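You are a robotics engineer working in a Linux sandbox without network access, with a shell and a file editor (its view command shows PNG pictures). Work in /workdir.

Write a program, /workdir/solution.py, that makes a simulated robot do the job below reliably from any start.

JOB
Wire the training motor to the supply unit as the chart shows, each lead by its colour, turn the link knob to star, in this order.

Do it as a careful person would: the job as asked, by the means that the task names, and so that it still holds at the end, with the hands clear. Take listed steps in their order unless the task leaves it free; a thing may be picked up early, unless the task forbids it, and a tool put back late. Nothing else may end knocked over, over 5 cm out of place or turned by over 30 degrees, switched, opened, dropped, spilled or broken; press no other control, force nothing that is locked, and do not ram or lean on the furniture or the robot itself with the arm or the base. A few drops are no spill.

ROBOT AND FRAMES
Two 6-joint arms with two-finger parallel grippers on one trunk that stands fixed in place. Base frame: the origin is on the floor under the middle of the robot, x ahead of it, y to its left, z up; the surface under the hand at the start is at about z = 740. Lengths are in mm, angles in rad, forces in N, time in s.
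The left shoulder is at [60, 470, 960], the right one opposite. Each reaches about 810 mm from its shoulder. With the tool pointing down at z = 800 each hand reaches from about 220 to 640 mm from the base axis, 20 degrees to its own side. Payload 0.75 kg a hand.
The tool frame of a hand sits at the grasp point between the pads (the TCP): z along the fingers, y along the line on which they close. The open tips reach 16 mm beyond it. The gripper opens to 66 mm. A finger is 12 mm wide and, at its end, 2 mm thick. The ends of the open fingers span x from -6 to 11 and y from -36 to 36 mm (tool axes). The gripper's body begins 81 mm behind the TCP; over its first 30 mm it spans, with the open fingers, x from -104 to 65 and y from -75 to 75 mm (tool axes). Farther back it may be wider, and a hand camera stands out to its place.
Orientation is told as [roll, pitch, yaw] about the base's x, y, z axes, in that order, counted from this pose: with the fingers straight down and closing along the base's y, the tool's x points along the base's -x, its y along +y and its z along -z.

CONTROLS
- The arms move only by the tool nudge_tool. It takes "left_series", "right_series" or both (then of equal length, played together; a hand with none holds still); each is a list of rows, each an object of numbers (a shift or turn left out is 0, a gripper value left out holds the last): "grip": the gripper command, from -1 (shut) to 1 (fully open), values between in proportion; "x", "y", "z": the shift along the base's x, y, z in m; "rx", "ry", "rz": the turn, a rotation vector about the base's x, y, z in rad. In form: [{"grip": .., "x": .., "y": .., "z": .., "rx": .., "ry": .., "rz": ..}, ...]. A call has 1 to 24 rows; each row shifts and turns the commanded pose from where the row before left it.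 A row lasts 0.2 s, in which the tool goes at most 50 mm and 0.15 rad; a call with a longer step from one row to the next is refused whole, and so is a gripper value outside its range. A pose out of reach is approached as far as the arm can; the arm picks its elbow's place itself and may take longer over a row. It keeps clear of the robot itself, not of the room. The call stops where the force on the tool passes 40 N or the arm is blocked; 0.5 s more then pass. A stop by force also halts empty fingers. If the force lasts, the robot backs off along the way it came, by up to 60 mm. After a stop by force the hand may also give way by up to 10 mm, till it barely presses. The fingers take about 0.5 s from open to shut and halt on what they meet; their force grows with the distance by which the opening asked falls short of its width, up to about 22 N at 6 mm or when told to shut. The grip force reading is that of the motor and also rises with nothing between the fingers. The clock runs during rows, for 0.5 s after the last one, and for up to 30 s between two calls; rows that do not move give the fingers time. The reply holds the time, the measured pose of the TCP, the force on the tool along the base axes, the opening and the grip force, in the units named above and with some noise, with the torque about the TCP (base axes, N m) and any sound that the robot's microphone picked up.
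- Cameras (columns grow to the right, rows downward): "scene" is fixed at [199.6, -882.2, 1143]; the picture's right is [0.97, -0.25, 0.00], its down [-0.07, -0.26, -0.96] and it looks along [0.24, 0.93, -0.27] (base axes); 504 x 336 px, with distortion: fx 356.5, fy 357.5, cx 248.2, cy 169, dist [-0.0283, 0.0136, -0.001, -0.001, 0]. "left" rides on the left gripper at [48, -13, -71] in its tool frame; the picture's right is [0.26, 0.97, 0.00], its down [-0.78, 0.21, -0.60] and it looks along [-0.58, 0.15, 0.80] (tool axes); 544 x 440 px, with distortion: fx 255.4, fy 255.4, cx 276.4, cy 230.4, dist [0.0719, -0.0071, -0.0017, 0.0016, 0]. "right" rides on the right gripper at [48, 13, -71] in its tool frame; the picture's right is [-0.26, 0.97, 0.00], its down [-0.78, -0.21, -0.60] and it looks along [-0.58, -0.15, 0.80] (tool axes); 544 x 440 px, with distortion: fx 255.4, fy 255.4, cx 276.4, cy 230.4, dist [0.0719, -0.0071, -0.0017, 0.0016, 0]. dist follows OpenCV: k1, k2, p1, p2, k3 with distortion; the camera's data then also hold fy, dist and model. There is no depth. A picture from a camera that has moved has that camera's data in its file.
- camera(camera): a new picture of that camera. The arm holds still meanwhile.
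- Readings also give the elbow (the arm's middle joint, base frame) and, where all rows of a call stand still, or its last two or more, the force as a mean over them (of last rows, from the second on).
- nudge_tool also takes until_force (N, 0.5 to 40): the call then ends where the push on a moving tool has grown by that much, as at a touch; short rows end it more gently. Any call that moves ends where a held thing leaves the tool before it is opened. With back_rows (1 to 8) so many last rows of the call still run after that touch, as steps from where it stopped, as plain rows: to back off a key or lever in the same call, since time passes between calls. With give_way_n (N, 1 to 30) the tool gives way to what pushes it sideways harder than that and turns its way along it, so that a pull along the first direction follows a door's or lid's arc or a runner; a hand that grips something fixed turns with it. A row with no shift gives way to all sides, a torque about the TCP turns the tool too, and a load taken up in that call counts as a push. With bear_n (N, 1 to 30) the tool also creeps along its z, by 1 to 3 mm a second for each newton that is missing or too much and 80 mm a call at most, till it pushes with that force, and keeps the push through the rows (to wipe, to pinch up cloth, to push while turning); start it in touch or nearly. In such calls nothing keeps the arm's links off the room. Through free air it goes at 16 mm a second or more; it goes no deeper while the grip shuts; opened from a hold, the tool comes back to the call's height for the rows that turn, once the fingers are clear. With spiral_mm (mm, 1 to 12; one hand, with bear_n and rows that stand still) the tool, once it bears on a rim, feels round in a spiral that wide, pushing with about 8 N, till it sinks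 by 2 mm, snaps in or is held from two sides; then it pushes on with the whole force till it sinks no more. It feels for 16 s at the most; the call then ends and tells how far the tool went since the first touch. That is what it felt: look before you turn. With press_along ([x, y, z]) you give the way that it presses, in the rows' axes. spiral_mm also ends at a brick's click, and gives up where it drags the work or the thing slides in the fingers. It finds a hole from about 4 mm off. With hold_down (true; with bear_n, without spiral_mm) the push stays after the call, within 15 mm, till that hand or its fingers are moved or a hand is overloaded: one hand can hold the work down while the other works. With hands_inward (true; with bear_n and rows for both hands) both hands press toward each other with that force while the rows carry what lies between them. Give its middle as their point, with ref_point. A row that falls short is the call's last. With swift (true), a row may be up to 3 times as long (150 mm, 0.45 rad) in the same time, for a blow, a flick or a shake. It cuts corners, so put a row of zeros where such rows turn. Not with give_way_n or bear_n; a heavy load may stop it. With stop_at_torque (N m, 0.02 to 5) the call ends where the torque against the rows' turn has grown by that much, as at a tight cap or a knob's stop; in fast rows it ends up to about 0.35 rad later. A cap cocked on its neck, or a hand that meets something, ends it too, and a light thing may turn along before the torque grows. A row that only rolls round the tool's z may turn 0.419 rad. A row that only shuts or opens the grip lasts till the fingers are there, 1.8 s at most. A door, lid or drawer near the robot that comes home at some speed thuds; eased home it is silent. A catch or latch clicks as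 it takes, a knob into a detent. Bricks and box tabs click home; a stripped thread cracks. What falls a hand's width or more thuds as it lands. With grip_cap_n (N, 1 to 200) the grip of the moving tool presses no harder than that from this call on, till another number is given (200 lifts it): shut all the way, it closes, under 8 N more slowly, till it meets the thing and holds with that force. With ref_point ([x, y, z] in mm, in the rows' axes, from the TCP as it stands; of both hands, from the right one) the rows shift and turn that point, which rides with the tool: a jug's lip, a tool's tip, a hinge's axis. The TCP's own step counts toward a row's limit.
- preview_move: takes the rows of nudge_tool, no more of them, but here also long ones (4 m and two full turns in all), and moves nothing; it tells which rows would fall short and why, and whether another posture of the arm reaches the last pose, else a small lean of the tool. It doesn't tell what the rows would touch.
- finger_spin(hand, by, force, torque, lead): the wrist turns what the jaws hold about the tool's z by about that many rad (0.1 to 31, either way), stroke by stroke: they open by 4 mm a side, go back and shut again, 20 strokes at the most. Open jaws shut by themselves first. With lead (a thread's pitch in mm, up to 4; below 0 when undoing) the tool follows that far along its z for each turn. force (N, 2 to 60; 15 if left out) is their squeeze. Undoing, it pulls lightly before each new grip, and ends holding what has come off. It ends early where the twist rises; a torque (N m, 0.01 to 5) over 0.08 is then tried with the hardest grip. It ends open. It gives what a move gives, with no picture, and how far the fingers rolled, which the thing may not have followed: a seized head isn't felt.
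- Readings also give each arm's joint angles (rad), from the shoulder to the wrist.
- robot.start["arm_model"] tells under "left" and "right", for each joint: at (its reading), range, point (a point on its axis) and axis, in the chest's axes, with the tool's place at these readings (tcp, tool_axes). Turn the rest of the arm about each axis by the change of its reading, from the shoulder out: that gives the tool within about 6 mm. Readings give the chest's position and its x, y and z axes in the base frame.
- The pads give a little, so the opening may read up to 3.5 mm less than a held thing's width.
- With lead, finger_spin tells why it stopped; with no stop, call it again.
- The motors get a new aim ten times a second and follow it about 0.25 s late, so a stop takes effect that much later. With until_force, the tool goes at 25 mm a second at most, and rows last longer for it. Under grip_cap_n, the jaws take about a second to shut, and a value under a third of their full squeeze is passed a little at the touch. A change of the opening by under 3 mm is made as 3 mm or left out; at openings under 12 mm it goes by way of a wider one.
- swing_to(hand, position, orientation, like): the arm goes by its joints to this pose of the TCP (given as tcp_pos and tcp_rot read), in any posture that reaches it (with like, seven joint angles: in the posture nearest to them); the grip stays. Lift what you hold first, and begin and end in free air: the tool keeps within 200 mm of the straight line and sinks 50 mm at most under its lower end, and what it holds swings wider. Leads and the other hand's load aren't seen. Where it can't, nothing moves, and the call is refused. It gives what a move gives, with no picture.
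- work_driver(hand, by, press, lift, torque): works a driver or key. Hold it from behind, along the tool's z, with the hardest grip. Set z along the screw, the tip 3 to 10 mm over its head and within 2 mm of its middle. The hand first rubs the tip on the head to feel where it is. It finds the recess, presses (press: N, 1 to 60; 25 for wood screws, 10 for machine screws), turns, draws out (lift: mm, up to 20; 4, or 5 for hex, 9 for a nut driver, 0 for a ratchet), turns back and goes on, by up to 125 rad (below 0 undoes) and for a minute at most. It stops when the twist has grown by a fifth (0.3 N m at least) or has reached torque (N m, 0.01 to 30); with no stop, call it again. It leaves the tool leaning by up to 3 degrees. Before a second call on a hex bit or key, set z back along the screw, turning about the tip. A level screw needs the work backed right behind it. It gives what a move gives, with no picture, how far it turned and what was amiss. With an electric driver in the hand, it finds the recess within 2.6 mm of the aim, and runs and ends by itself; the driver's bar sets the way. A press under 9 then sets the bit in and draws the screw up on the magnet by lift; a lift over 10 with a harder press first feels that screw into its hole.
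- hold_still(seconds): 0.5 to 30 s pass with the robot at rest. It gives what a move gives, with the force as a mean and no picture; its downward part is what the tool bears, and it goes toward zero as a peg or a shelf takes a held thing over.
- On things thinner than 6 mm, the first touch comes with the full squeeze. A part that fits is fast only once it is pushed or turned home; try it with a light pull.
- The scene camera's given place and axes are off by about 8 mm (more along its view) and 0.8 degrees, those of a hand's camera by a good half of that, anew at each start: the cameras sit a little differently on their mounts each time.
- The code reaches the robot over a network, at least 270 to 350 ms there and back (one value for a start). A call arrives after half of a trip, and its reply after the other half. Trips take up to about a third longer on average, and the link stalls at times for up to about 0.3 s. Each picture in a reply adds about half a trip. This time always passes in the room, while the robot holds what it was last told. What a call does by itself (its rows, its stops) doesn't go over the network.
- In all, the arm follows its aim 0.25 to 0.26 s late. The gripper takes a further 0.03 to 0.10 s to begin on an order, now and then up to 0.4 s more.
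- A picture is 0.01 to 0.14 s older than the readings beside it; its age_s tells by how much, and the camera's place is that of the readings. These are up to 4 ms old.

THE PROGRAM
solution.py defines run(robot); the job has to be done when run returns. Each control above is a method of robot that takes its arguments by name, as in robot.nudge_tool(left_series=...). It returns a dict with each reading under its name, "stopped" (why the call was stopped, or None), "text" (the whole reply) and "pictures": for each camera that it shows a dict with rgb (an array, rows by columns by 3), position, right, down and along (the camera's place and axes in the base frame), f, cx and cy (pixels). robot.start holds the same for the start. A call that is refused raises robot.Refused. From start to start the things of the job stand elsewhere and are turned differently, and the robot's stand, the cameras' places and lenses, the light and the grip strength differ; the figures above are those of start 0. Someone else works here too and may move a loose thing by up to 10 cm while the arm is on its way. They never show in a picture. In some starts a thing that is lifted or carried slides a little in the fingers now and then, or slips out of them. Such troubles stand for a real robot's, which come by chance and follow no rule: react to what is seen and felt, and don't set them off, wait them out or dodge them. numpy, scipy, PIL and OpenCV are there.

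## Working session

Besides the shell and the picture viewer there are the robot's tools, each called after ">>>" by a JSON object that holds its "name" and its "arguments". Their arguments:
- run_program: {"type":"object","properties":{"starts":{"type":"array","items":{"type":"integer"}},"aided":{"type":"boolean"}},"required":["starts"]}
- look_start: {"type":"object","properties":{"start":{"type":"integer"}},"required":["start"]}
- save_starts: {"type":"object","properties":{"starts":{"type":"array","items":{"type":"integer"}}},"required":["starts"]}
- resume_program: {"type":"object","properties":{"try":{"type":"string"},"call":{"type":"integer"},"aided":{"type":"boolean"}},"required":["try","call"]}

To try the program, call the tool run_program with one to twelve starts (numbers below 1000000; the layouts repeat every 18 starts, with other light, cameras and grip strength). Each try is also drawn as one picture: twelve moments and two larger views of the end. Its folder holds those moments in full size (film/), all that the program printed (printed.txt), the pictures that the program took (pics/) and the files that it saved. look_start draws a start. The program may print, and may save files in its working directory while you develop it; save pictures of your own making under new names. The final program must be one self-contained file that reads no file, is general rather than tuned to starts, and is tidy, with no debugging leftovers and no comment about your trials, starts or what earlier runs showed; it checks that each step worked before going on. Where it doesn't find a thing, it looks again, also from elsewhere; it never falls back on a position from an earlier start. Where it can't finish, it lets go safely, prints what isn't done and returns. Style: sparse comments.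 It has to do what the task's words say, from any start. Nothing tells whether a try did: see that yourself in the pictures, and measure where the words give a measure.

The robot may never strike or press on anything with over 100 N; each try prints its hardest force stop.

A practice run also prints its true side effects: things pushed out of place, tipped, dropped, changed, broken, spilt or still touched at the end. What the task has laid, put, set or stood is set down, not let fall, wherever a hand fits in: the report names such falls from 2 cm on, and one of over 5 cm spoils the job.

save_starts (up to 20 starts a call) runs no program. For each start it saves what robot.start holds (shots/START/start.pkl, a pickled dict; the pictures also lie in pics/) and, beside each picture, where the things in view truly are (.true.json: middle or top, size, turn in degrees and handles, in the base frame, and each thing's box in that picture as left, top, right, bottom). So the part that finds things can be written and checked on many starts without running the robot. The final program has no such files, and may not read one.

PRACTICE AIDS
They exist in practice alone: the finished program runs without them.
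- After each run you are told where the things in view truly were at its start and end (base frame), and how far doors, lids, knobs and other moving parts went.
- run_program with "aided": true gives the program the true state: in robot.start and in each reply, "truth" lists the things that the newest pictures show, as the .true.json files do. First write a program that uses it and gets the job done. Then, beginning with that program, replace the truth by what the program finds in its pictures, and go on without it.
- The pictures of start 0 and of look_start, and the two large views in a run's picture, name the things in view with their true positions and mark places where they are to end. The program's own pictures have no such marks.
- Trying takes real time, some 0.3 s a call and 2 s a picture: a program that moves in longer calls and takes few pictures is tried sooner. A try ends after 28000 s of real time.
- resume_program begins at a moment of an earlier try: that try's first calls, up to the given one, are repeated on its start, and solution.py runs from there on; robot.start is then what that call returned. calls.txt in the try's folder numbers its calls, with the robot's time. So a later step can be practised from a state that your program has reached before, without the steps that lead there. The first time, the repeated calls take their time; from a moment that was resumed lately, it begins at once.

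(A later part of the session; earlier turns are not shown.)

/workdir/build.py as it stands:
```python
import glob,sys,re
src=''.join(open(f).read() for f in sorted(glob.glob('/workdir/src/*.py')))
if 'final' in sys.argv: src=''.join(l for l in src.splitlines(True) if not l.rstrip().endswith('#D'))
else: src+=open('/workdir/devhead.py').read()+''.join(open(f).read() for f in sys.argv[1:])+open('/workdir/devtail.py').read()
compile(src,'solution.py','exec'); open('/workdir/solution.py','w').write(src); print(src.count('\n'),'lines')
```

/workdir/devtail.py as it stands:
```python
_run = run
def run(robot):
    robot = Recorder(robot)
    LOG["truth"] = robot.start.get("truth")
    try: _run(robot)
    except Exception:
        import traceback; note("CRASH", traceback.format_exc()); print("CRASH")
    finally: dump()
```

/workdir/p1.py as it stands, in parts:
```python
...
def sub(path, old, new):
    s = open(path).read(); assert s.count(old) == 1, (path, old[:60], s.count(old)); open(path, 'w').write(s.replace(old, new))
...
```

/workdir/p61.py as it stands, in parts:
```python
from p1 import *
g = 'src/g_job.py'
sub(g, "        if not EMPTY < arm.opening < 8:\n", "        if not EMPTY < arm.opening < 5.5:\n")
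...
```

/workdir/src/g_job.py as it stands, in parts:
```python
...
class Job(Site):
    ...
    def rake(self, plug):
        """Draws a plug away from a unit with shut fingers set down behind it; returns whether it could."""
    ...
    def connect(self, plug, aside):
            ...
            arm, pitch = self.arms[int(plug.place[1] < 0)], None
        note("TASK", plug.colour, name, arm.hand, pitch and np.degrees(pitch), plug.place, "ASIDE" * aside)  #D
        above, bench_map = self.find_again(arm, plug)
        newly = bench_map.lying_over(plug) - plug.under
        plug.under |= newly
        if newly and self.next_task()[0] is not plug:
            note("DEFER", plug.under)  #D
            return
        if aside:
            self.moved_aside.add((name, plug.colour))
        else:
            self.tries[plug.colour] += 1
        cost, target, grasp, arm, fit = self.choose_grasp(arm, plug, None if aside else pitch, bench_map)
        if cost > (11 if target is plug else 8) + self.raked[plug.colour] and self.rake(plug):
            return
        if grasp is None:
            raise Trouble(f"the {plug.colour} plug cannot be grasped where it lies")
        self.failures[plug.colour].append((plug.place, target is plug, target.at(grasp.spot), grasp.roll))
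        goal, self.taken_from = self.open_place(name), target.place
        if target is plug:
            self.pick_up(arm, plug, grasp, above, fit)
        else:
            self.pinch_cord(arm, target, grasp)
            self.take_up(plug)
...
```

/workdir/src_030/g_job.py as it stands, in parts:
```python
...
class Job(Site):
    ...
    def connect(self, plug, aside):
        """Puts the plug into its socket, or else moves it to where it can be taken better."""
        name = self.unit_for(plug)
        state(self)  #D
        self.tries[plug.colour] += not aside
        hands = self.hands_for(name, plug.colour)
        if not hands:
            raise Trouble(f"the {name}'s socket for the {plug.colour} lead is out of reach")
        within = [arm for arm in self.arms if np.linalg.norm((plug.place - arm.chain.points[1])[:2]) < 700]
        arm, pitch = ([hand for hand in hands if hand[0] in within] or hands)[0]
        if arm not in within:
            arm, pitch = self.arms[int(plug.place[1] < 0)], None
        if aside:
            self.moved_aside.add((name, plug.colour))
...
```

View /workdir/runs/048_start1027/film.png

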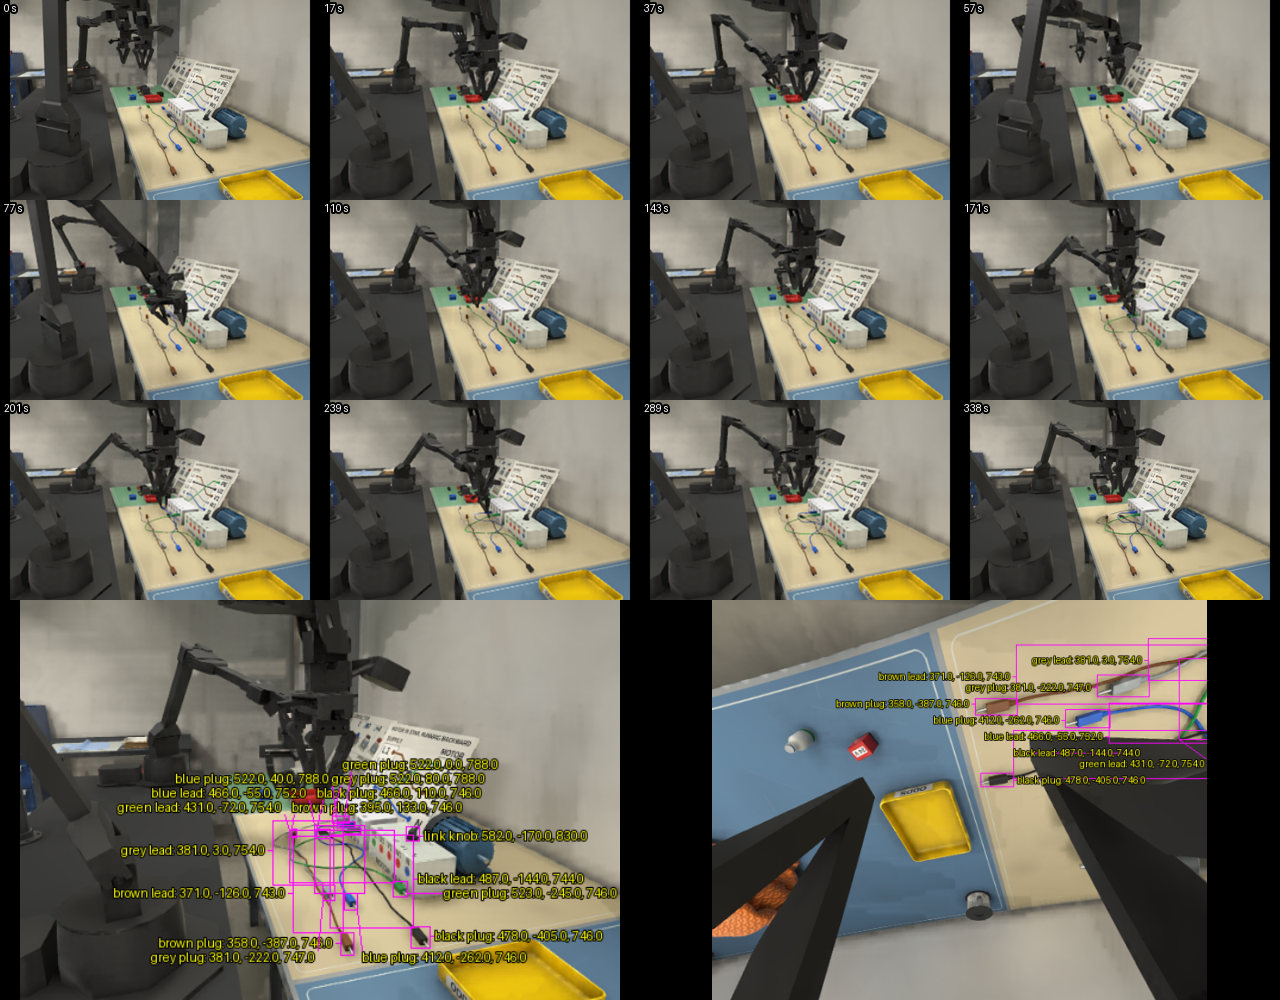

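```bash
cd /workdir && cat > p62.py <<'EOF'
from p1 import *
g = 'src/g_job.py'
sub(g, """        if aside:
            self.moved_aside.add((name, plug.colour))
        else:
            self.tries[plug.colour] += 1
""", """        self.tries[plug.colour] += not aside
""")
sub(g, """        if cost > (11 if target is plug else 8) + self.raked[plug.colour] and self.rake(plug):
            return
""", """        if min(cost, 14) > (11 if target is plug else 8) + self.raked[plug.colour] and self.rake(plug):
            return
        if aside:
            self.moved_aside.add((name, plug.colour))
""")
EOF
python p62.py && python build.py final && python lint.py; awk 'length>120' solution.py | wc -l; diff final_046.py solution.py; python build.py && cp -r src src_049
```

```text
2027 lines
unused top []
unused attrs []
UNDEFINED in lattice ['axes']
UNDEFINED in round_part ['sections']
0
354c354
< FULL_OPENING = 66.0
---
> FULL_OPENING, EMPTY = 66.0, 1.0
839a840
> BULK = np.vstack([BODY, PIN[-12:]])
855c856
<         self.under = set()
---
>         self.under, self.bulk = set(), BULK
1138c1139
<             shape = np.vstack([shape, held.at(BODY), held.at(PIN[-12:])])
---
>             shape = np.vstack([shape, held.at(held.bulk)])
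1373c1374
<         self.moved_aside, self.taken_from = set(), None
---
>         self.moved_aside, self.raked, self.taken_from = set(), collections.Counter(), None
1480c1481
<         if not 1 < arm.opening < 8:
---
>         if not EMPTY < arm.opening < 5.5:
1483a1485,1486
>         arm.held.bulk = np.zeros((1, 3))
>         arm.move(arm.pulled_in(p - 19 * R[:, 2], R), R, via=[(p - 10 * R[:, 2], R)])
1536a1540
>                 self.raked[plug.colour] += 1
1585c1589
<         if arm.opening > 1:
---
>         if arm.opening > EMPTY:
1598c1602
<         if arm.opening < 2:
---
>         if arm.opening < EMPTY:
1669c1673
<             if stopped or barred or arm.opening < 2 or depth > PIN_LENGTH + 3.5 or off > 6:
---
>             if stopped or barred or arm.opening < 9 or depth > PIN_LENGTH + 3.5 or off > 6:
1679c1683
<         return "snap" not in arm.heard and depth < 7 and off < 5 and arm.opening > 2
---
>         return "snap" not in arm.heard and depth < 7 and off < 5 and arm.opening > 9
1849,1852c1853
<         if aside:
<             self.moved_aside.add((name, plug.colour))
<         else:
<             self.tries[plug.colour] += 1
---
>         self.tries[plug.colour] += not aside
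1854c1855
<         if cost > 11 and self.rake(plug):
---
>         if min(cost, 14) > (11 if target is plug else 8) + self.raked[plug.colour] and self.rake(plug):
1855a1857,1858
>         if aside:
>             self.moved_aside.add((name, plug.colour))
1876c1879
<             if arm.opening < 2:
---
>             if arm.opening < EMPTY:
2151 lines
```

>>> {"name": "run_program", "arguments": {"starts": [1030,1031,1032,1033,1034,1035,1036,1037,1038,1039], "aided": false}}

```text
start 1030: the program ran to its end; ended at 795 s after 441 calls; force stops 0; side effects: none; picture: runs/049_start1030/film.png
truly, at the start (base frame, mm): brown lead middle [416.0, -165.0, 744.0]; brown plug middle [366.0, 86.0, 746.0], turned 103.0 degrees; brown plug middle [411.0, -426.0, 746.0], turned 114.0 degrees; black lead middle [431.0, -71.0, 744.0]; black plug middle [446.0, 187.0, 746.0], turned 150.0 degrees; black plug middle [431.0, -332.0, 746.0], turned 8.0 degrees; grey lead middle [253.0, -170.0, 743.0]; grey plug middle [234.0, 91.0, 746.0], turned 54.0 degrees; grey plug middle [271.0, -432.0, 746.0], turned 50.0 degrees; blue lead middle [365.0, -46.0, 743.0]; blue plug middle [348.0, 216.0, 746.0], turned 72.0 degrees; blue plug middle [384.0, -307.0, 746.0], turned 72.0 degrees; green lead middle [305.0, -126.0, 743.0]; green plug middle [275.0, 134.0, 746.0], turned 140.0 degrees; green plug middle [335.0, -386.0, 746.0], turned 118.0 degrees; link knob middle [532.0, -220.0, 830.0], turned to -45.0 degrees (shut -45.0, open 45.0)
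truly, at the end (base frame, mm): brown lead middle [363.0, -57.0, 762.0]; brown plug middle [472.0, 110.0, 788.0], turned 17.0 degrees; brown plug middle [472.0, -220.0, 788.0], turned 110.0 degrees; black lead middle [349.0, -53.0, 761.0]; black plug middle [472.0, 70.0, 788.0], turned -48.0 degrees; black plug middle [472.0, -180.0, 788.0], turned -92.0 degrees; grey lead middle [350.0, -114.0, 765.0]; grey plug middle [472.0, 30.0, 788.0], turned -82.0 degrees; grey plug middle [472.0, -260.0, 788.0], turned -108.0 degrees; blue lead middle [352.0, -154.0, 761.0]; blue plug middle [472.0, -10.0, 788.0], turned -89.0 degrees; blue plug middle [472.0, -300.0, 788.0], turned -102.0 degrees; green lead middle [339.0, -128.0, 762.0]; green plug middle [472.0, -50.0, 788.0], turned -89.0 degrees; green plug middle [472.0, -140.0, 788.0], turned -78.0 degrees; link knob middle [532.0, -220.0, 830.0], turned to 45.0 degrees (shut -45.0, open 45.0)
truly, parts that move: link knob turns from -45 (shut) to 45 (open) degrees: -45 at the start, -45 to 45 on the way, 45 at the end
Done: the motor is wired and the knob is at star.

start 1031: the program ran to its end; ended at 811 s after 458 calls; force stops 0; side effects: none; picture: runs/049_start1031/film.png
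truly, at the start (base frame, mm): brown lead middle [308.0, -47.0, 743.0]; brown plug middle [346.0, 211.0, 746.0], turned -156.0 degrees; brown plug middle [284.0, -307.0, 746.0], turned -153.0 degrees; black lead middle [372.0, -45.0, 743.0]; black plug middle [401.0, 215.0, 746.0], turned 69.0 degrees; black plug middle [342.0, -306.0, 746.0], turned 24.0 degrees; grey lead middle [237.0, -21.0, 743.0]; grey plug middle [233.0, 241.0, 746.0], turned 51.0 degrees; grey plug middle [242.0, -283.0, 746.0], turned 47.0 degrees; blue lead middle [435.0, 117.0, 743.0]; blue plug middle [429.0, 379.0, 746.0], turned 88.0 degrees; blue plug middle [441.0, -145.0, 746.0], turned 64.0 degrees; green lead middle [391.0, 98.0, 745.0]; green plug middle [382.0, 354.0, 746.0], turned 1.0 degrees; green plug middle [335.0, -143.0, 747.0], turned -126.0 degrees; link knob middle [532.0, -70.0, 830.0], turned to -45.0 degrees (shut -45.0, open 45.0)
truly, at the end (base frame, mm): brown lead middle [361.0, 95.0, 767.0]; brown plug middle [472.0, 260.0, 788.0], turned 63.0 degrees; brown plug middle [472.0, -70.0, 788.0], turned 154.0 degrees; black lead middle [347.0, 82.0, 761.0]; black plug middle [472.0, 220.0, 788.0], turned -48.0 degrees; black plug middle [472.0, -30.0, 788.0], turned -102.0 degrees; grey lead middle [350.0, 38.0, 762.0]; grey plug middle [472.0, 180.0, 788.0], turned 28.0 degrees; grey plug middle [472.0, -110.0, 788.0], turned -138.0 degrees; blue lead middle [380.0, 15.0, 761.0]; blue plug middle [472.0, 140.0, 788.0], turned 79.0 degrees; blue plug middle [472.0, -150.0, 788.0], turned -153.0 degrees; green lead middle [386.0, 13.0, 760.0]; green plug middle [472.0, 100.0, 788.0], turned 43.0 degrees; green plug middle [472.0, 10.0, 788.0], turned -90.0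 degrees; link knob middle [532.0, -70.0, 830.0], turned to 45.0 degrees (shut -45.0, open 45.0)
truly, parts that move: link knob turns from -45 (shut) to 45 (open) degrees: -45 at the start, -45 to 45 on the way, 45 at the end
Trying anew: the grey plug sits badly in the fingers.
Done: the motor is wired and the knob is at star.

start 1032: the program ran to its end; ended at 861 s after 482 calls; force stops 0; side effects: none; picture: runs/049_start1032/film.png
truly, at the start (base frame, mm): brown lead middle [375.0, -71.0, 743.0]; brown plug middle [365.0, 189.0, 746.0], turned 176.0 degrees; brown plug middle [375.0, -328.0, 746.0], turned -8.0 degrees; black lead middle [494.0, -25.0, 743.0]; black plug middle [435.0, 229.0, 747.0], turned -70.0 degrees; black plug middle [534.0, -284.0, 746.0], turned 81.0 degrees; grey lead middle [373.0, -121.0, 745.0]; grey plug middle [409.0, 136.0, 746.0], turned -40.0 degrees; grey plug middle [341.0, -378.0, 746.0], turned -180.0 degrees; blue lead middle [454.0, 99.0, 743.0]; blue plug middle [480.0, 360.0, 746.0], turned 114.0 degrees; blue plug middle [427.0, -161.0, 746.0], turned 44.0 degrees; green lead middle [385.0, 93.0, 744.0]; green plug middle [408.0, 352.0, 746.0], turned 105.0 degrees; green plug middle [297.0, -138.0, 747.0], turned -141.0 degrees; link knob middle [582.0, -120.0, 830.0], turned to -45.0 degrees (shut -45.0, open 45.0)
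truly, at the end (base frame, mm): brown lead middle [411.0, 40.0, 765.0]; brown plug middle [522.0, 210.0, 788.0], turned -10.0 degrees; brown plug middle [522.0, -120.0, 788.0], turned -139.0 degrees; black lead middle [452.0, 43.0, 759.0]; black plug middle [522.0, 170.0, 788.0], turned 125.0 degrees; black plug middle [522.0, -80.0, 788.0], turned -127.0 degrees; grey lead middle [404.0, -3.0, 764.0]; grey plug middle [522.0, 130.0, 788.0], turned 44.0 degrees; grey plug middle [522.0, -160.0, 788.0], turned -122.0 degrees; blue lead middle [443.0, -16.0, 763.0]; blue plug middle [522.0, 90.0, 788.0], turned 85.0 degrees; blue plug middle [522.0, -200.0, 788.0], turned 62.0 degrees; green lead middle [432.0, 69.0, 773.0]; green plug middle [522.0, 50.0, 788.0], turned -90.0 degrees; green plug middle [522.0, -40.0, 788.0], turned -89.0 degrees; link knob middle [582.0, -120.0, 830.0], turned to 45.0 degrees (shut -45.0, open 45.0)
truly, parts that move: link knob turns from -45 (shut) to 45 (open) degrees: -45 at the start, -45 to 45 on the way, 45 at the end
Done: the motor is wired and the knob is at star.

start 1033: the program ran to its end; ended at 688 s after 404 calls; force stops 0; side effects: none; picture: runs/049_start1033/film.png
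truly, at the start (base frame, mm): brown lead middle [497.0, -114.0, 743.0]; brown plug middle [501.0, 148.0, 746.0], turned 126.0 degrees; brown plug middle [493.0, -376.0, 746.0], turned 129.0 degrees; black lead middle [455.0, -31.0, 743.0]; black plug middle [468.0, 229.0, 746.0], turned 12.0 degrees; black plug middle [408.0, -287.0, 746.0], turned 6.0 degrees; grey lead middle [304.0, -36.0, 743.0]; grey plug middle [296.0, 227.0, 746.0], turned 62.0 degrees; grey plug middle [300.0, -298.0, 746.0], turned 61.0 degrees; blue lead middle [415.0, 63.0, 743.0]; blue plug middle [452.0, 321.0, 746.0], turned 47.0 degrees; blue plug middle [374.0, -195.0, 746.0], turned 8.0 degrees; green lead middle [337.0, 68.0, 743.0]; green plug middle [316.0, 328.0, 746.0], turned 124.0 degrees; green plug middle [359.0, -194.0, 746.0], turned 30.0 degrees; link knob middle [582.0, -120.0, 830.0], turned to -45.0 degrees (shut -45.0, open 45.0)
truly, at the end (base frame, mm): brown lead middle [412.0, 43.0, 762.0]; brown plug middle [522.0, 210.0, 788.0], turned 54.0 degrees; brown plug middle [522.0, -120.0, 788.0], turned -142.0 degrees; black lead middle [398.0, 32.0, 758.0]; black plug middle [522.0, 170.0, 788.0], turned 35.0 degrees; black plug middle [522.0, -80.0, 788.0], turned -96.0 degrees; grey lead middle [400.0, -19.0, 767.0]; grey plug middle [522.0, 130.0, 788.0], turned 77.0 degrees; grey plug middle [522.0, -160.0, 788.0], turned -91.0 degrees; blue lead middle [409.0, -38.0, 763.0]; blue plug middle [522.0, 90.0, 788.0], turned 35.0 degrees; blue plug middle [522.0, -200.0, 788.0], turned 159.0 degrees; green lead middle [384.0, 2.0, 760.0]; green plug middle [522.0, 50.0, 788.0], turned -88.0 degrees; green plug middle [522.0, -40.0, 788.0], turned -92.0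 degrees; link knob middle [582.0, -120.0, 830.0], turned to 45.0 degrees (shut -45.0, open 45.0)
truly, parts that move: link knob turns from -45 (shut) to 45 (open) degrees: -45 at the start, -45 to 45 on the way, 45 at the end
Done: the motor is wired and the knob is at star.

start 1034: the program ran to its end; ended at 715 s after 406 calls; force stops 0; side effects: none; picture: runs/049_start1034/film.png
truly, at the start (base frame, mm): brown lead middle [393.0, -46.0, 743.0]; brown plug middle [391.0, 216.0, 746.0], turned 128.0 degrees; brown plug middle [394.0, -308.0, 746.0], turned 130.0 degrees; black lead middle [486.0, -18.0, 743.0]; black plug middle [498.0, 244.0, 746.0], turned 45.0 degrees; black plug middle [473.0, -280.0, 746.0], turned 53.0 degrees; grey lead middle [332.0, -123.0, 743.0]; grey plug middle [313.0, 138.0, 746.0], turned 54.0 degrees; grey plug middle [351.0, -384.0, 746.0], turned 50.0 degrees; blue lead middle [433.0, -9.0, 743.0]; blue plug middle [437.0, 253.0, 746.0], turned 86.0 degrees; blue plug middle [429.0, -271.0, 746.0], turned 62.0 degrees; green lead middle [446.0, -153.0, 743.0]; green plug middle [447.0, 108.0, 746.0], turned 128.0 degrees; green plug middle [418.0, -413.0, 746.0], turned 95.0 degrees; link knob middle [582.0, -170.0, 830.0], turned to -45.0 degrees (shut -45.0, open 45.0)
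truly, at the end (base frame, mm): brown lead middle [416.0, -19.0, 764.0]; brown plug middle [522.0, 160.0, 788.0], turned -37.0 degrees; brown plug middle [522.0, -170.0, 788.0], turned 101.0 degrees; black lead middle [397.0, -16.0, 758.0]; black plug middle [522.0, 120.0, 788.0], turned -37.0 degrees; black plug middle [522.0, -130.0, 788.0], turned 138.0 degrees; grey lead middle [406.0, -63.0, 765.0]; grey plug middle [522.0, 80.0, 788.0], turned 75.0 degrees; grey plug middle [522.0, -210.0, 788.0], turned 102.0 degrees; blue lead middle [406.0, -83.0, 765.0]; blue plug middle [522.0, 40.0, 788.0], turned -88.0 degrees; blue plug middle [522.0, -250.0, 788.0], turned -28.0 degrees; green lead middle [385.0, -43.0, 759.0]; green plug middle [522.0, 0.0, 788.0], turned -89.0 degrees; green plug middle [522.0, -90.0, 788.0], turned -176.0 degrees; link knob middle [582.0, -170.0, 830.0], turned to 45.0 degrees (shut -45.0, open 45.0)
truly, parts that move: link knob turns from -45 (shut) to 45 (open) degrees: -45 at the start, -45 to 45 on the way, 45 at the end
Done: the motor is wired and the knob is at star.

start 1035: the program ran to its end; ended at 686 s after 406 calls; force stops 0; side effects: none; picture: runs/049_start1035/film.png
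truly, at the start (base frame, mm): brown lead middle [412.0, -193.0, 743.0]; brown plug middle [441.0, 68.0, 746.0], turned 123.0 degrees; brown plug middle [383.0, -453.0, 746.0], turned 123.0 degrees; black lead middle [466.0, -106.0, 743.0]; black plug middle [456.0, 156.0, 746.0], turned 49.0 degrees; black plug middle [475.0, -368.0, 746.0], turned 58.0 degrees; grey lead middle [314.0, -53.0, 743.0]; grey plug middle [315.0, 209.0, 746.0], turned 33.0 degrees; grey plug middle [312.0, -314.0, 746.0], turned 30.0 degrees; blue lead middle [391.0, -87.0, 743.0]; blue plug middle [408.0, 175.0, 746.0], turned 83.0 degrees; blue plug middle [375.0, -348.0, 746.0], turned 58.0 degrees; green lead middle [338.0, -141.0, 743.0]; green plug middle [361.0, 120.0, 746.0], turned 119.0 degrees; green plug middle [311.0, -401.0, 746.0], turned 106.0 degrees; link knob middle [582.0, -220.0, 830.0], turned to -45.0 degrees (shut -45.0, open 45.0)
truly, at the end (base frame, mm): brown lead middle [412.0, -56.0, 762.0]; brown plug middle [522.0, 110.0, 788.0], turned 60.0 degrees; brown plug middle [522.0, -220.0, 788.0], turned -139.0 degrees; black lead middle [397.0, -50.0, 760.0]; black plug middle [522.0, 70.0, 788.0], turned -27.0 degrees; black plug middle [522.0, -180.0, 788.0], turned 94.0 degrees; grey lead middle [401.0, -116.0, 762.0]; grey plug middle [522.0, 30.0, 788.0], turned -91.0 degrees; grey plug middle [522.0, -260.0, 788.0], turned -101.0 degrees; blue lead middle [405.0, -143.0, 760.0]; blue plug middle [522.0, -10.0, 788.0], turned -90.0 degrees; blue plug middle [522.0, -300.0, 788.0], turned -113.0 degrees; green lead middle [384.0, -103.0, 763.0]; green plug middle [522.0, -50.0, 788.0], turned -90.0 degrees; green plug middle [522.0, -140.0, 788.0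], turned -136.0 degrees; link knob middle [582.0, -220.0, 830.0], turned to 45.0 degrees (shut -45.0, open 45.0)
truly, parts that move: link knob turns from -45 (shut) to 45 (open) degrees: -45 at the start, -45 to 45 on the way, 45 at the end
Done: the motor is wired and the knob is at star.

start 1036: the program ran to its end; ended at 768 s after 445 calls; force stops 0; side effects: none; picture: runs/049_start1036/film.png
truly, at the start (base frame, mm): brown lead middle [414.0, 50.0, 743.0]; brown plug middle [384.0, 308.0, 752.0], turned 28.0 degrees; brown plug middle [432.0, -211.0, 746.0], turned 164.0 degrees; black lead middle [477.0, 43.0, 743.0]; black plug middle [489.0, 305.0, 746.0], turned 44.0 degrees; black plug middle [465.0, -219.0, 746.0], turned 56.0 degrees; grey lead middle [385.0, 206.0, 743.0]; grey plug middle [408.0, 465.0, 746.0], turned 9.0 degrees; grey plug middle [351.0, -51.0, 746.0], turned 2.0 degrees; blue lead middle [426.0, 139.0, 744.0]; blue plug middle [382.0, 394.0, 747.0], turned -84.0 degrees; blue plug middle [434.0, -115.0, 746.0], turned -9.0 degrees; green lead middle [336.0, 16.0, 743.0]; green plug middle [352.0, 276.0, 746.0], turned 166.0 degrees; green plug middle [305.0, -242.0, 746.0], turned -165.0 degrees; link knob middle [582.0, -20.0, 830.0], turned to -45.0 degrees (shut -45.0, open 45.0)
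truly, at the end (base frame, mm): brown lead middle [411.0, 139.0, 763.0]; brown plug middle [522.0, 310.0, 788.0], turned -57.0 degrees; brown plug middle [522.0, -20.0, 788.0], turned -90.0 degrees; black lead middle [408.0, 115.0, 760.0]; black plug middle [522.0, 270.0, 788.0], turned -40.0 degrees; black plug middle [522.0, 20.0, 788.0], turned -90.0 degrees; grey lead middle [403.0, 88.0, 760.0]; grey plug middle [522.0, 230.0, 788.0], turned 71.0 degrees; grey plug middle [522.0, -60.0, 788.0], turned -94.0 degrees; blue lead middle [412.0, 72.0, 762.0]; blue plug middle [522.0, 190.0, 788.0], turned -30.0 degrees; blue plug middle [522.0, -100.0, 788.0], turned 143.0 degrees; green lead middle [384.0, 99.0, 763.0]; green plug middle [522.0, 150.0, 788.0], turned 3.0 degrees; green plug middle [522.0, 60.0, 788.0], turned -90.0 degrees; link knob middle [582.0, -20.0, 830.0], turned to 45.0 degrees (shut -45.0, open 45.0)
truly, parts that move: link knob turns from -45 (shut) to 45 (open) degrees: -45 at the start, -45 to 45 on the way, 45 at the end
Done: the motor is wired and the knob is at star.

start 1037: the program ran to its end; ended at 761 s after 443 calls; force stops 0; side effects: none; picture: runs/049_start1037/film.png
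truly, at the start (base frame, mm): brown lead middle [384.0, 174.0, 743.0]; brown plug middle [395.0, 436.0, 746.0], turned -97.0 degrees; brown plug middle [372.0, -87.0, 746.0], turned -135.0 degrees; black lead middle [489.0, 114.0, 743.0]; black plug middle [504.0, 375.0, 746.0], turned 43.0 degrees; black plug middle [474.0, -148.0, 746.0], turned 52.0 degrees; grey lead middle [282.0, 12.0, 743.0]; grey plug middle [282.0, 274.0, 746.0], turned 52.0 degrees; grey plug middle [282.0, -250.0, 746.0], turned 53.0 degrees; blue lead middle [360.0, 81.0, 744.0]; blue plug middle [415.0, 336.0, 746.0], turned 65.0 degrees; blue plug middle [293.0, -171.0, 746.0], turned 154.0 degrees; green lead middle [349.0, 103.0, 743.0]; green plug middle [344.0, 363.0, 746.0], turned 101.0 degrees; green plug middle [367.0, -159.0, 746.0], turned 123.0 degrees; link knob middle [582.0, -20.0, 830.0], turned to -45.0 degrees (shut -45.0, open 45.0)
truly, at the end (base frame, mm): brown lead middle [411.0, 147.0, 763.0]; brown plug middle [522.0, 310.0, 788.0], turned 24.0 degrees; brown plug middle [522.0, -20.0, 788.0], turned -92.0 degrees; black lead middle [397.0, 135.0, 759.0]; black plug middle [522.0, 270.0, 788.0], turned -50.0 degrees; black plug middle [522.0, 20.0, 788.0], turned -90.0 degrees; grey lead middle [400.0, 84.0, 766.0]; grey plug middle [522.0, 230.0, 788.0], turned 8.0 degrees; grey plug middle [522.0, -60.0, 788.0], turned -95.0 degrees; blue lead middle [401.0, 47.0, 764.0]; blue plug middle [522.0, 190.0, 788.0], turned -27.0 degrees; blue plug middle [522.0, -100.0, 788.0], turned 23.0 degrees; green lead middle [384.0, 101.0, 761.0]; green plug middle [522.0, 150.0, 788.0], turned 23.0 degrees; green plug middle [522.0, 60.0, 788.0], turned -90.0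 degrees; link knob middle [582.0, -20.0, 830.0], turned to 45.0 degrees (shut -45.0, open 45.0)
truly, parts that move: link knob turns from -45 (shut) to 45 (open) degrees: -45 at the start, -45 to 45 on the way, 45 at the end
Done: the motor is wired and the knob is at star.

start 1038: the program ran to its end; ended at 707 s after 410 calls; force stops 0; side effects: none; picture: runs/049_start1038/film.png
truly, at the start (base frame, mm): brown lead middle [349.0, -14.0, 743.0]; brown plug middle [364.0, 247.0, 746.0], turned 126.0 degrees; brown plug middle [334.0, -276.0, 746.0], turned 126.0 degrees; black lead middle [489.0, 133.0, 743.0]; black plug middle [507.0, 394.0, 746.0], turned 43.0 degrees; black plug middle [471.0, -128.0, 746.0], turned 52.0 degrees; grey lead middle [291.0, 83.0, 743.0]; grey plug middle [292.0, 345.0, 746.0], turned 50.0 degrees; grey plug middle [291.0, -179.0, 746.0], turned 46.0 degrees; blue lead middle [434.0, 62.0, 743.0]; blue plug middle [488.0, 318.0, 746.0], turned 75.0 degrees; blue plug middle [380.0, -195.0, 746.0], turned 50.0 degrees; green lead middle [337.0, 62.0, 743.0]; green plug middle [351.0, 323.0, 746.0], turned 130.0 degrees; green plug middle [324.0, -200.0, 746.0], turned 109.0 degrees; link knob middle [582.0, -20.0, 830.0], turned to -45.0 degrees (shut -45.0, open 45.0)
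truly, at the end (base frame, mm): brown lead middle [409.0, 147.0, 767.0]; brown plug middle [522.0, 310.0, 788.0], turned 20.0 degrees; brown plug middle [522.0, -20.0, 788.0], turned -91.0 degrees; black lead middle [397.0, 137.0, 760.0]; black plug middle [522.0, 270.0, 788.0], turned 77.0 degrees; black plug middle [522.0, 20.0, 788.0], turned -90.0 degrees; grey lead middle [400.0, 85.0, 765.0]; grey plug middle [522.0, 230.0, 788.0], turned 60.0 degrees; grey plug middle [522.0, -60.0, 788.0], turned -95.0 degrees; blue lead middle [402.0, 49.0, 762.0]; blue plug middle [522.0, 190.0, 788.0], turned 69.0 degrees; blue plug middle [522.0, -100.0, 788.0], turned -175.0 degrees; green lead middle [383.0, 108.0, 764.0]; green plug middle [522.0, 150.0, 788.0], turned 38.0 degrees; green plug middle [522.0, 60.0, 788.0], turned -90.0 degrees; link knob middle [582.0, -20.0, 830.0], turned to 45.0 degrees (shut -45.0, open 45.0)
truly, parts that move: link knob turns from -45 (shut) to 45 (open) degrees: -45 at the start, -45 to 45 on the way, 45 at the end
Done: the motor is wired and the knob is at star.

start 1039: the program ran to its end; ended at 736 s after 426 calls; force stops 0; side effects: none; picture: runs/049_start1039/film.png
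truly, at the start (base frame, mm): brown lead middle [498.0, 3.0, 743.0]; brown plug middle [517.0, 264.0, 746.0], turned 119.0 degrees; brown plug middle [479.0, -258.0, 746.0], turned 129.0 degrees; black lead middle [459.0, -167.0, 743.0]; black plug middle [458.0, 93.0, 746.0], turned -34.0 degrees; black plug middle [464.0, -428.0, 746.0], turned -46.0 degrees; grey lead middle [368.0, -1.0, 743.0]; grey plug middle [419.0, 256.0, 746.0], turned 39.0 degrees; grey plug middle [317.0, -257.0, 746.0], turned 35.0 degrees; blue lead middle [424.0, -74.0, 743.0]; blue plug middle [440.0, 188.0, 746.0], turned 81.0 degrees; blue plug middle [408.0, -335.0, 746.0], turned 59.0 degrees; green lead middle [469.0, -80.0, 743.0]; green plug middle [500.0, 178.0, 746.0], turned 167.0 degrees; green plug middle [442.0, -340.0, 746.0], turned 25.0 degrees; link knob middle [582.0, -220.0, 830.0], turned to -45.0 degrees (shut -45.0, open 45.0)
truly, at the end (base frame, mm): brown lead middle [413.0, -54.0, 759.0]; brown plug middle [522.0, 110.0, 788.0], turned -50.0 degrees; brown plug middle [522.0, -220.0, 788.0], turned -159.0 degrees; black lead middle [395.0, -56.0, 761.0]; black plug middle [522.0, 70.0, 788.0], turned -86.0 degrees; black plug middle [522.0, -180.0, 788.0], turned -46.0 degrees; grey lead middle [400.0, -118.0, 768.0]; grey plug middle [522.0, 30.0, 788.0], turned -89.0 degrees; grey plug middle [522.0, -260.0, 788.0], turned -90.0 degrees; blue lead middle [400.0, -156.0, 766.0]; blue plug middle [522.0, -10.0, 788.0], turned -89.0 degrees; blue plug middle [522.0, -300.0, 788.0], turned -38.0 degrees; green lead middle [387.0, -111.0, 761.0]; green plug middle [522.0, -50.0, 788.0], turned -90.0 degrees; green plug middle [522.0, -140.0, 788.0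], turned -90.0 degrees; link knob middle [582.0, -220.0, 830.0], turned to 45.0 degrees (shut -45.0, open 45.0)
truly, parts that move: link knob turns from -45 (shut) to 45 (open) degrees: -45 at the start, -45 to 45 on the way, 45 at the end
Done: the motor is wired and the knob is at star.
```

```bash
cd /workdir && grep -c "" runs/049_start10*/log.txt | tr '\n' ' '; echo; grep -E "TROUBLE|RAKE|pinched|MISSED|NOSNAP|RESEAT|STOP|CRASH|DRAW" runs/049_*/log.txt | cut -c1-170; python build.py final && python lint.py; awk 'length>120' solution.py | wc -l; grep -n "#" solution.py | cut -c1-150; grep -nE "open\(|pickle|truth|note\(|keep\(|LOG" solution.py; cp solution.py final_050.py
```

```text
runs/049_start1030/log.txt:314 runs/049_start1031/log.txt:329 runs/049_start1032/log.txt:338 runs/049_start1033/log.txt:292 runs/049_start1034/log.txt:295 runs/049_start1035/log.txt:293 runs/049_start1036/log.txt:323 runs/049_start1037/log.txt:316 runs/049_start1038/log.txt:298 runs/049_start1039/log.txt:309 
runs/049_start1030/log.txt:[280] MISSED
runs/049_start1031/log.txt:[190] TROUBLE Trouble('the grey plug sits badly in the fingers')
runs/049_start1031/log.txt:[242] MISSED
runs/049_start1036/log.txt:[280] MISSED
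runs/049_start1036/log.txt:[316] MISSED
runs/049_start1036/log.txt:[338] MISSED again 1.15 5.52
runs/049_start1036/log.txt:[402] MISSED
runs/049_start1037/log.txt:[181] MISSED
runs/049_start1038/log.txt:[369] NOSNAP motor blue 
runs/049_start1038/log.txt:[372] RESEAT motor blue 9.72 right
runs/049_start1039/log.txt:[270] MISSED
runs/049_start1039/log.txt:[294] MISSED again 2.55 5.47
2027 lines
unused top []
unused attrs []
UNDEFINED in lattice ['axes']
UNDEFINED in round_part ['sections']
0
19:# A finger's cross-sections: z, least and greatest x, inner and outer y beyond half the opening.
182:# Calibration: the joint readings and camera mounts are fitted to features seen from many poses.
349:# Motion: true poses are turned into joint aims that allow for each joint's friction.
382:# A fit to a poor picture may fail with one of the last three.
517:        # An aim that leads too far is not kept between calls, so such a push is a pulse.
545:# Colours: judged against the bench mat, since each camera has its own cast and exposure.
593:# The two units: each has a row of five sockets with coloured rings on its front.
754:# The chart stands behind the supply unit. Its rows of dots run in the order of the sockets.
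824:# Plugs. A plug's own axes: along its pin, to the left, up; its place is the middle of its body.
903:        # Glare turns a black plug's flat top grey, but not its round tail.
1100:# The bench: what stands and lies where, and how the hands get about on it.
1102:# Poses for the left hand, mirrored for the right: x, y, z, roll, pitch, yaw.
1247:        # A grey plug's sides may take on the mat's colour, so that only its top stands out.
1300:# The job: each plug is picked up, carried to its socket and pushed home; then the knob is turned.
1304:# Force, and the pitch and yaw in degrees by which a plug that sticks is rocked.
1411:        # Another cord that lies between the fingers would be caught too.
1608:        # One picture tells the pitch poorly: a small change counts by half.
1636:        # Along the camera's line of sight to the tip, so that an error in its distance does no harm.
1668:            # After a stop by force the arm backs off, and may draw the plug out again.
1675:            # A hand that drifts off the hole's line loads the pin from the side, and jams it.
1689:        # The depth of the touch tells how far along the line of sight the tip really is.
1820:            # A plug that has just been handled for the first time lies on top.
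1933:# The link knob on top of the motor's unit: a bar on a dome, with a white stripe toward its tip.
```

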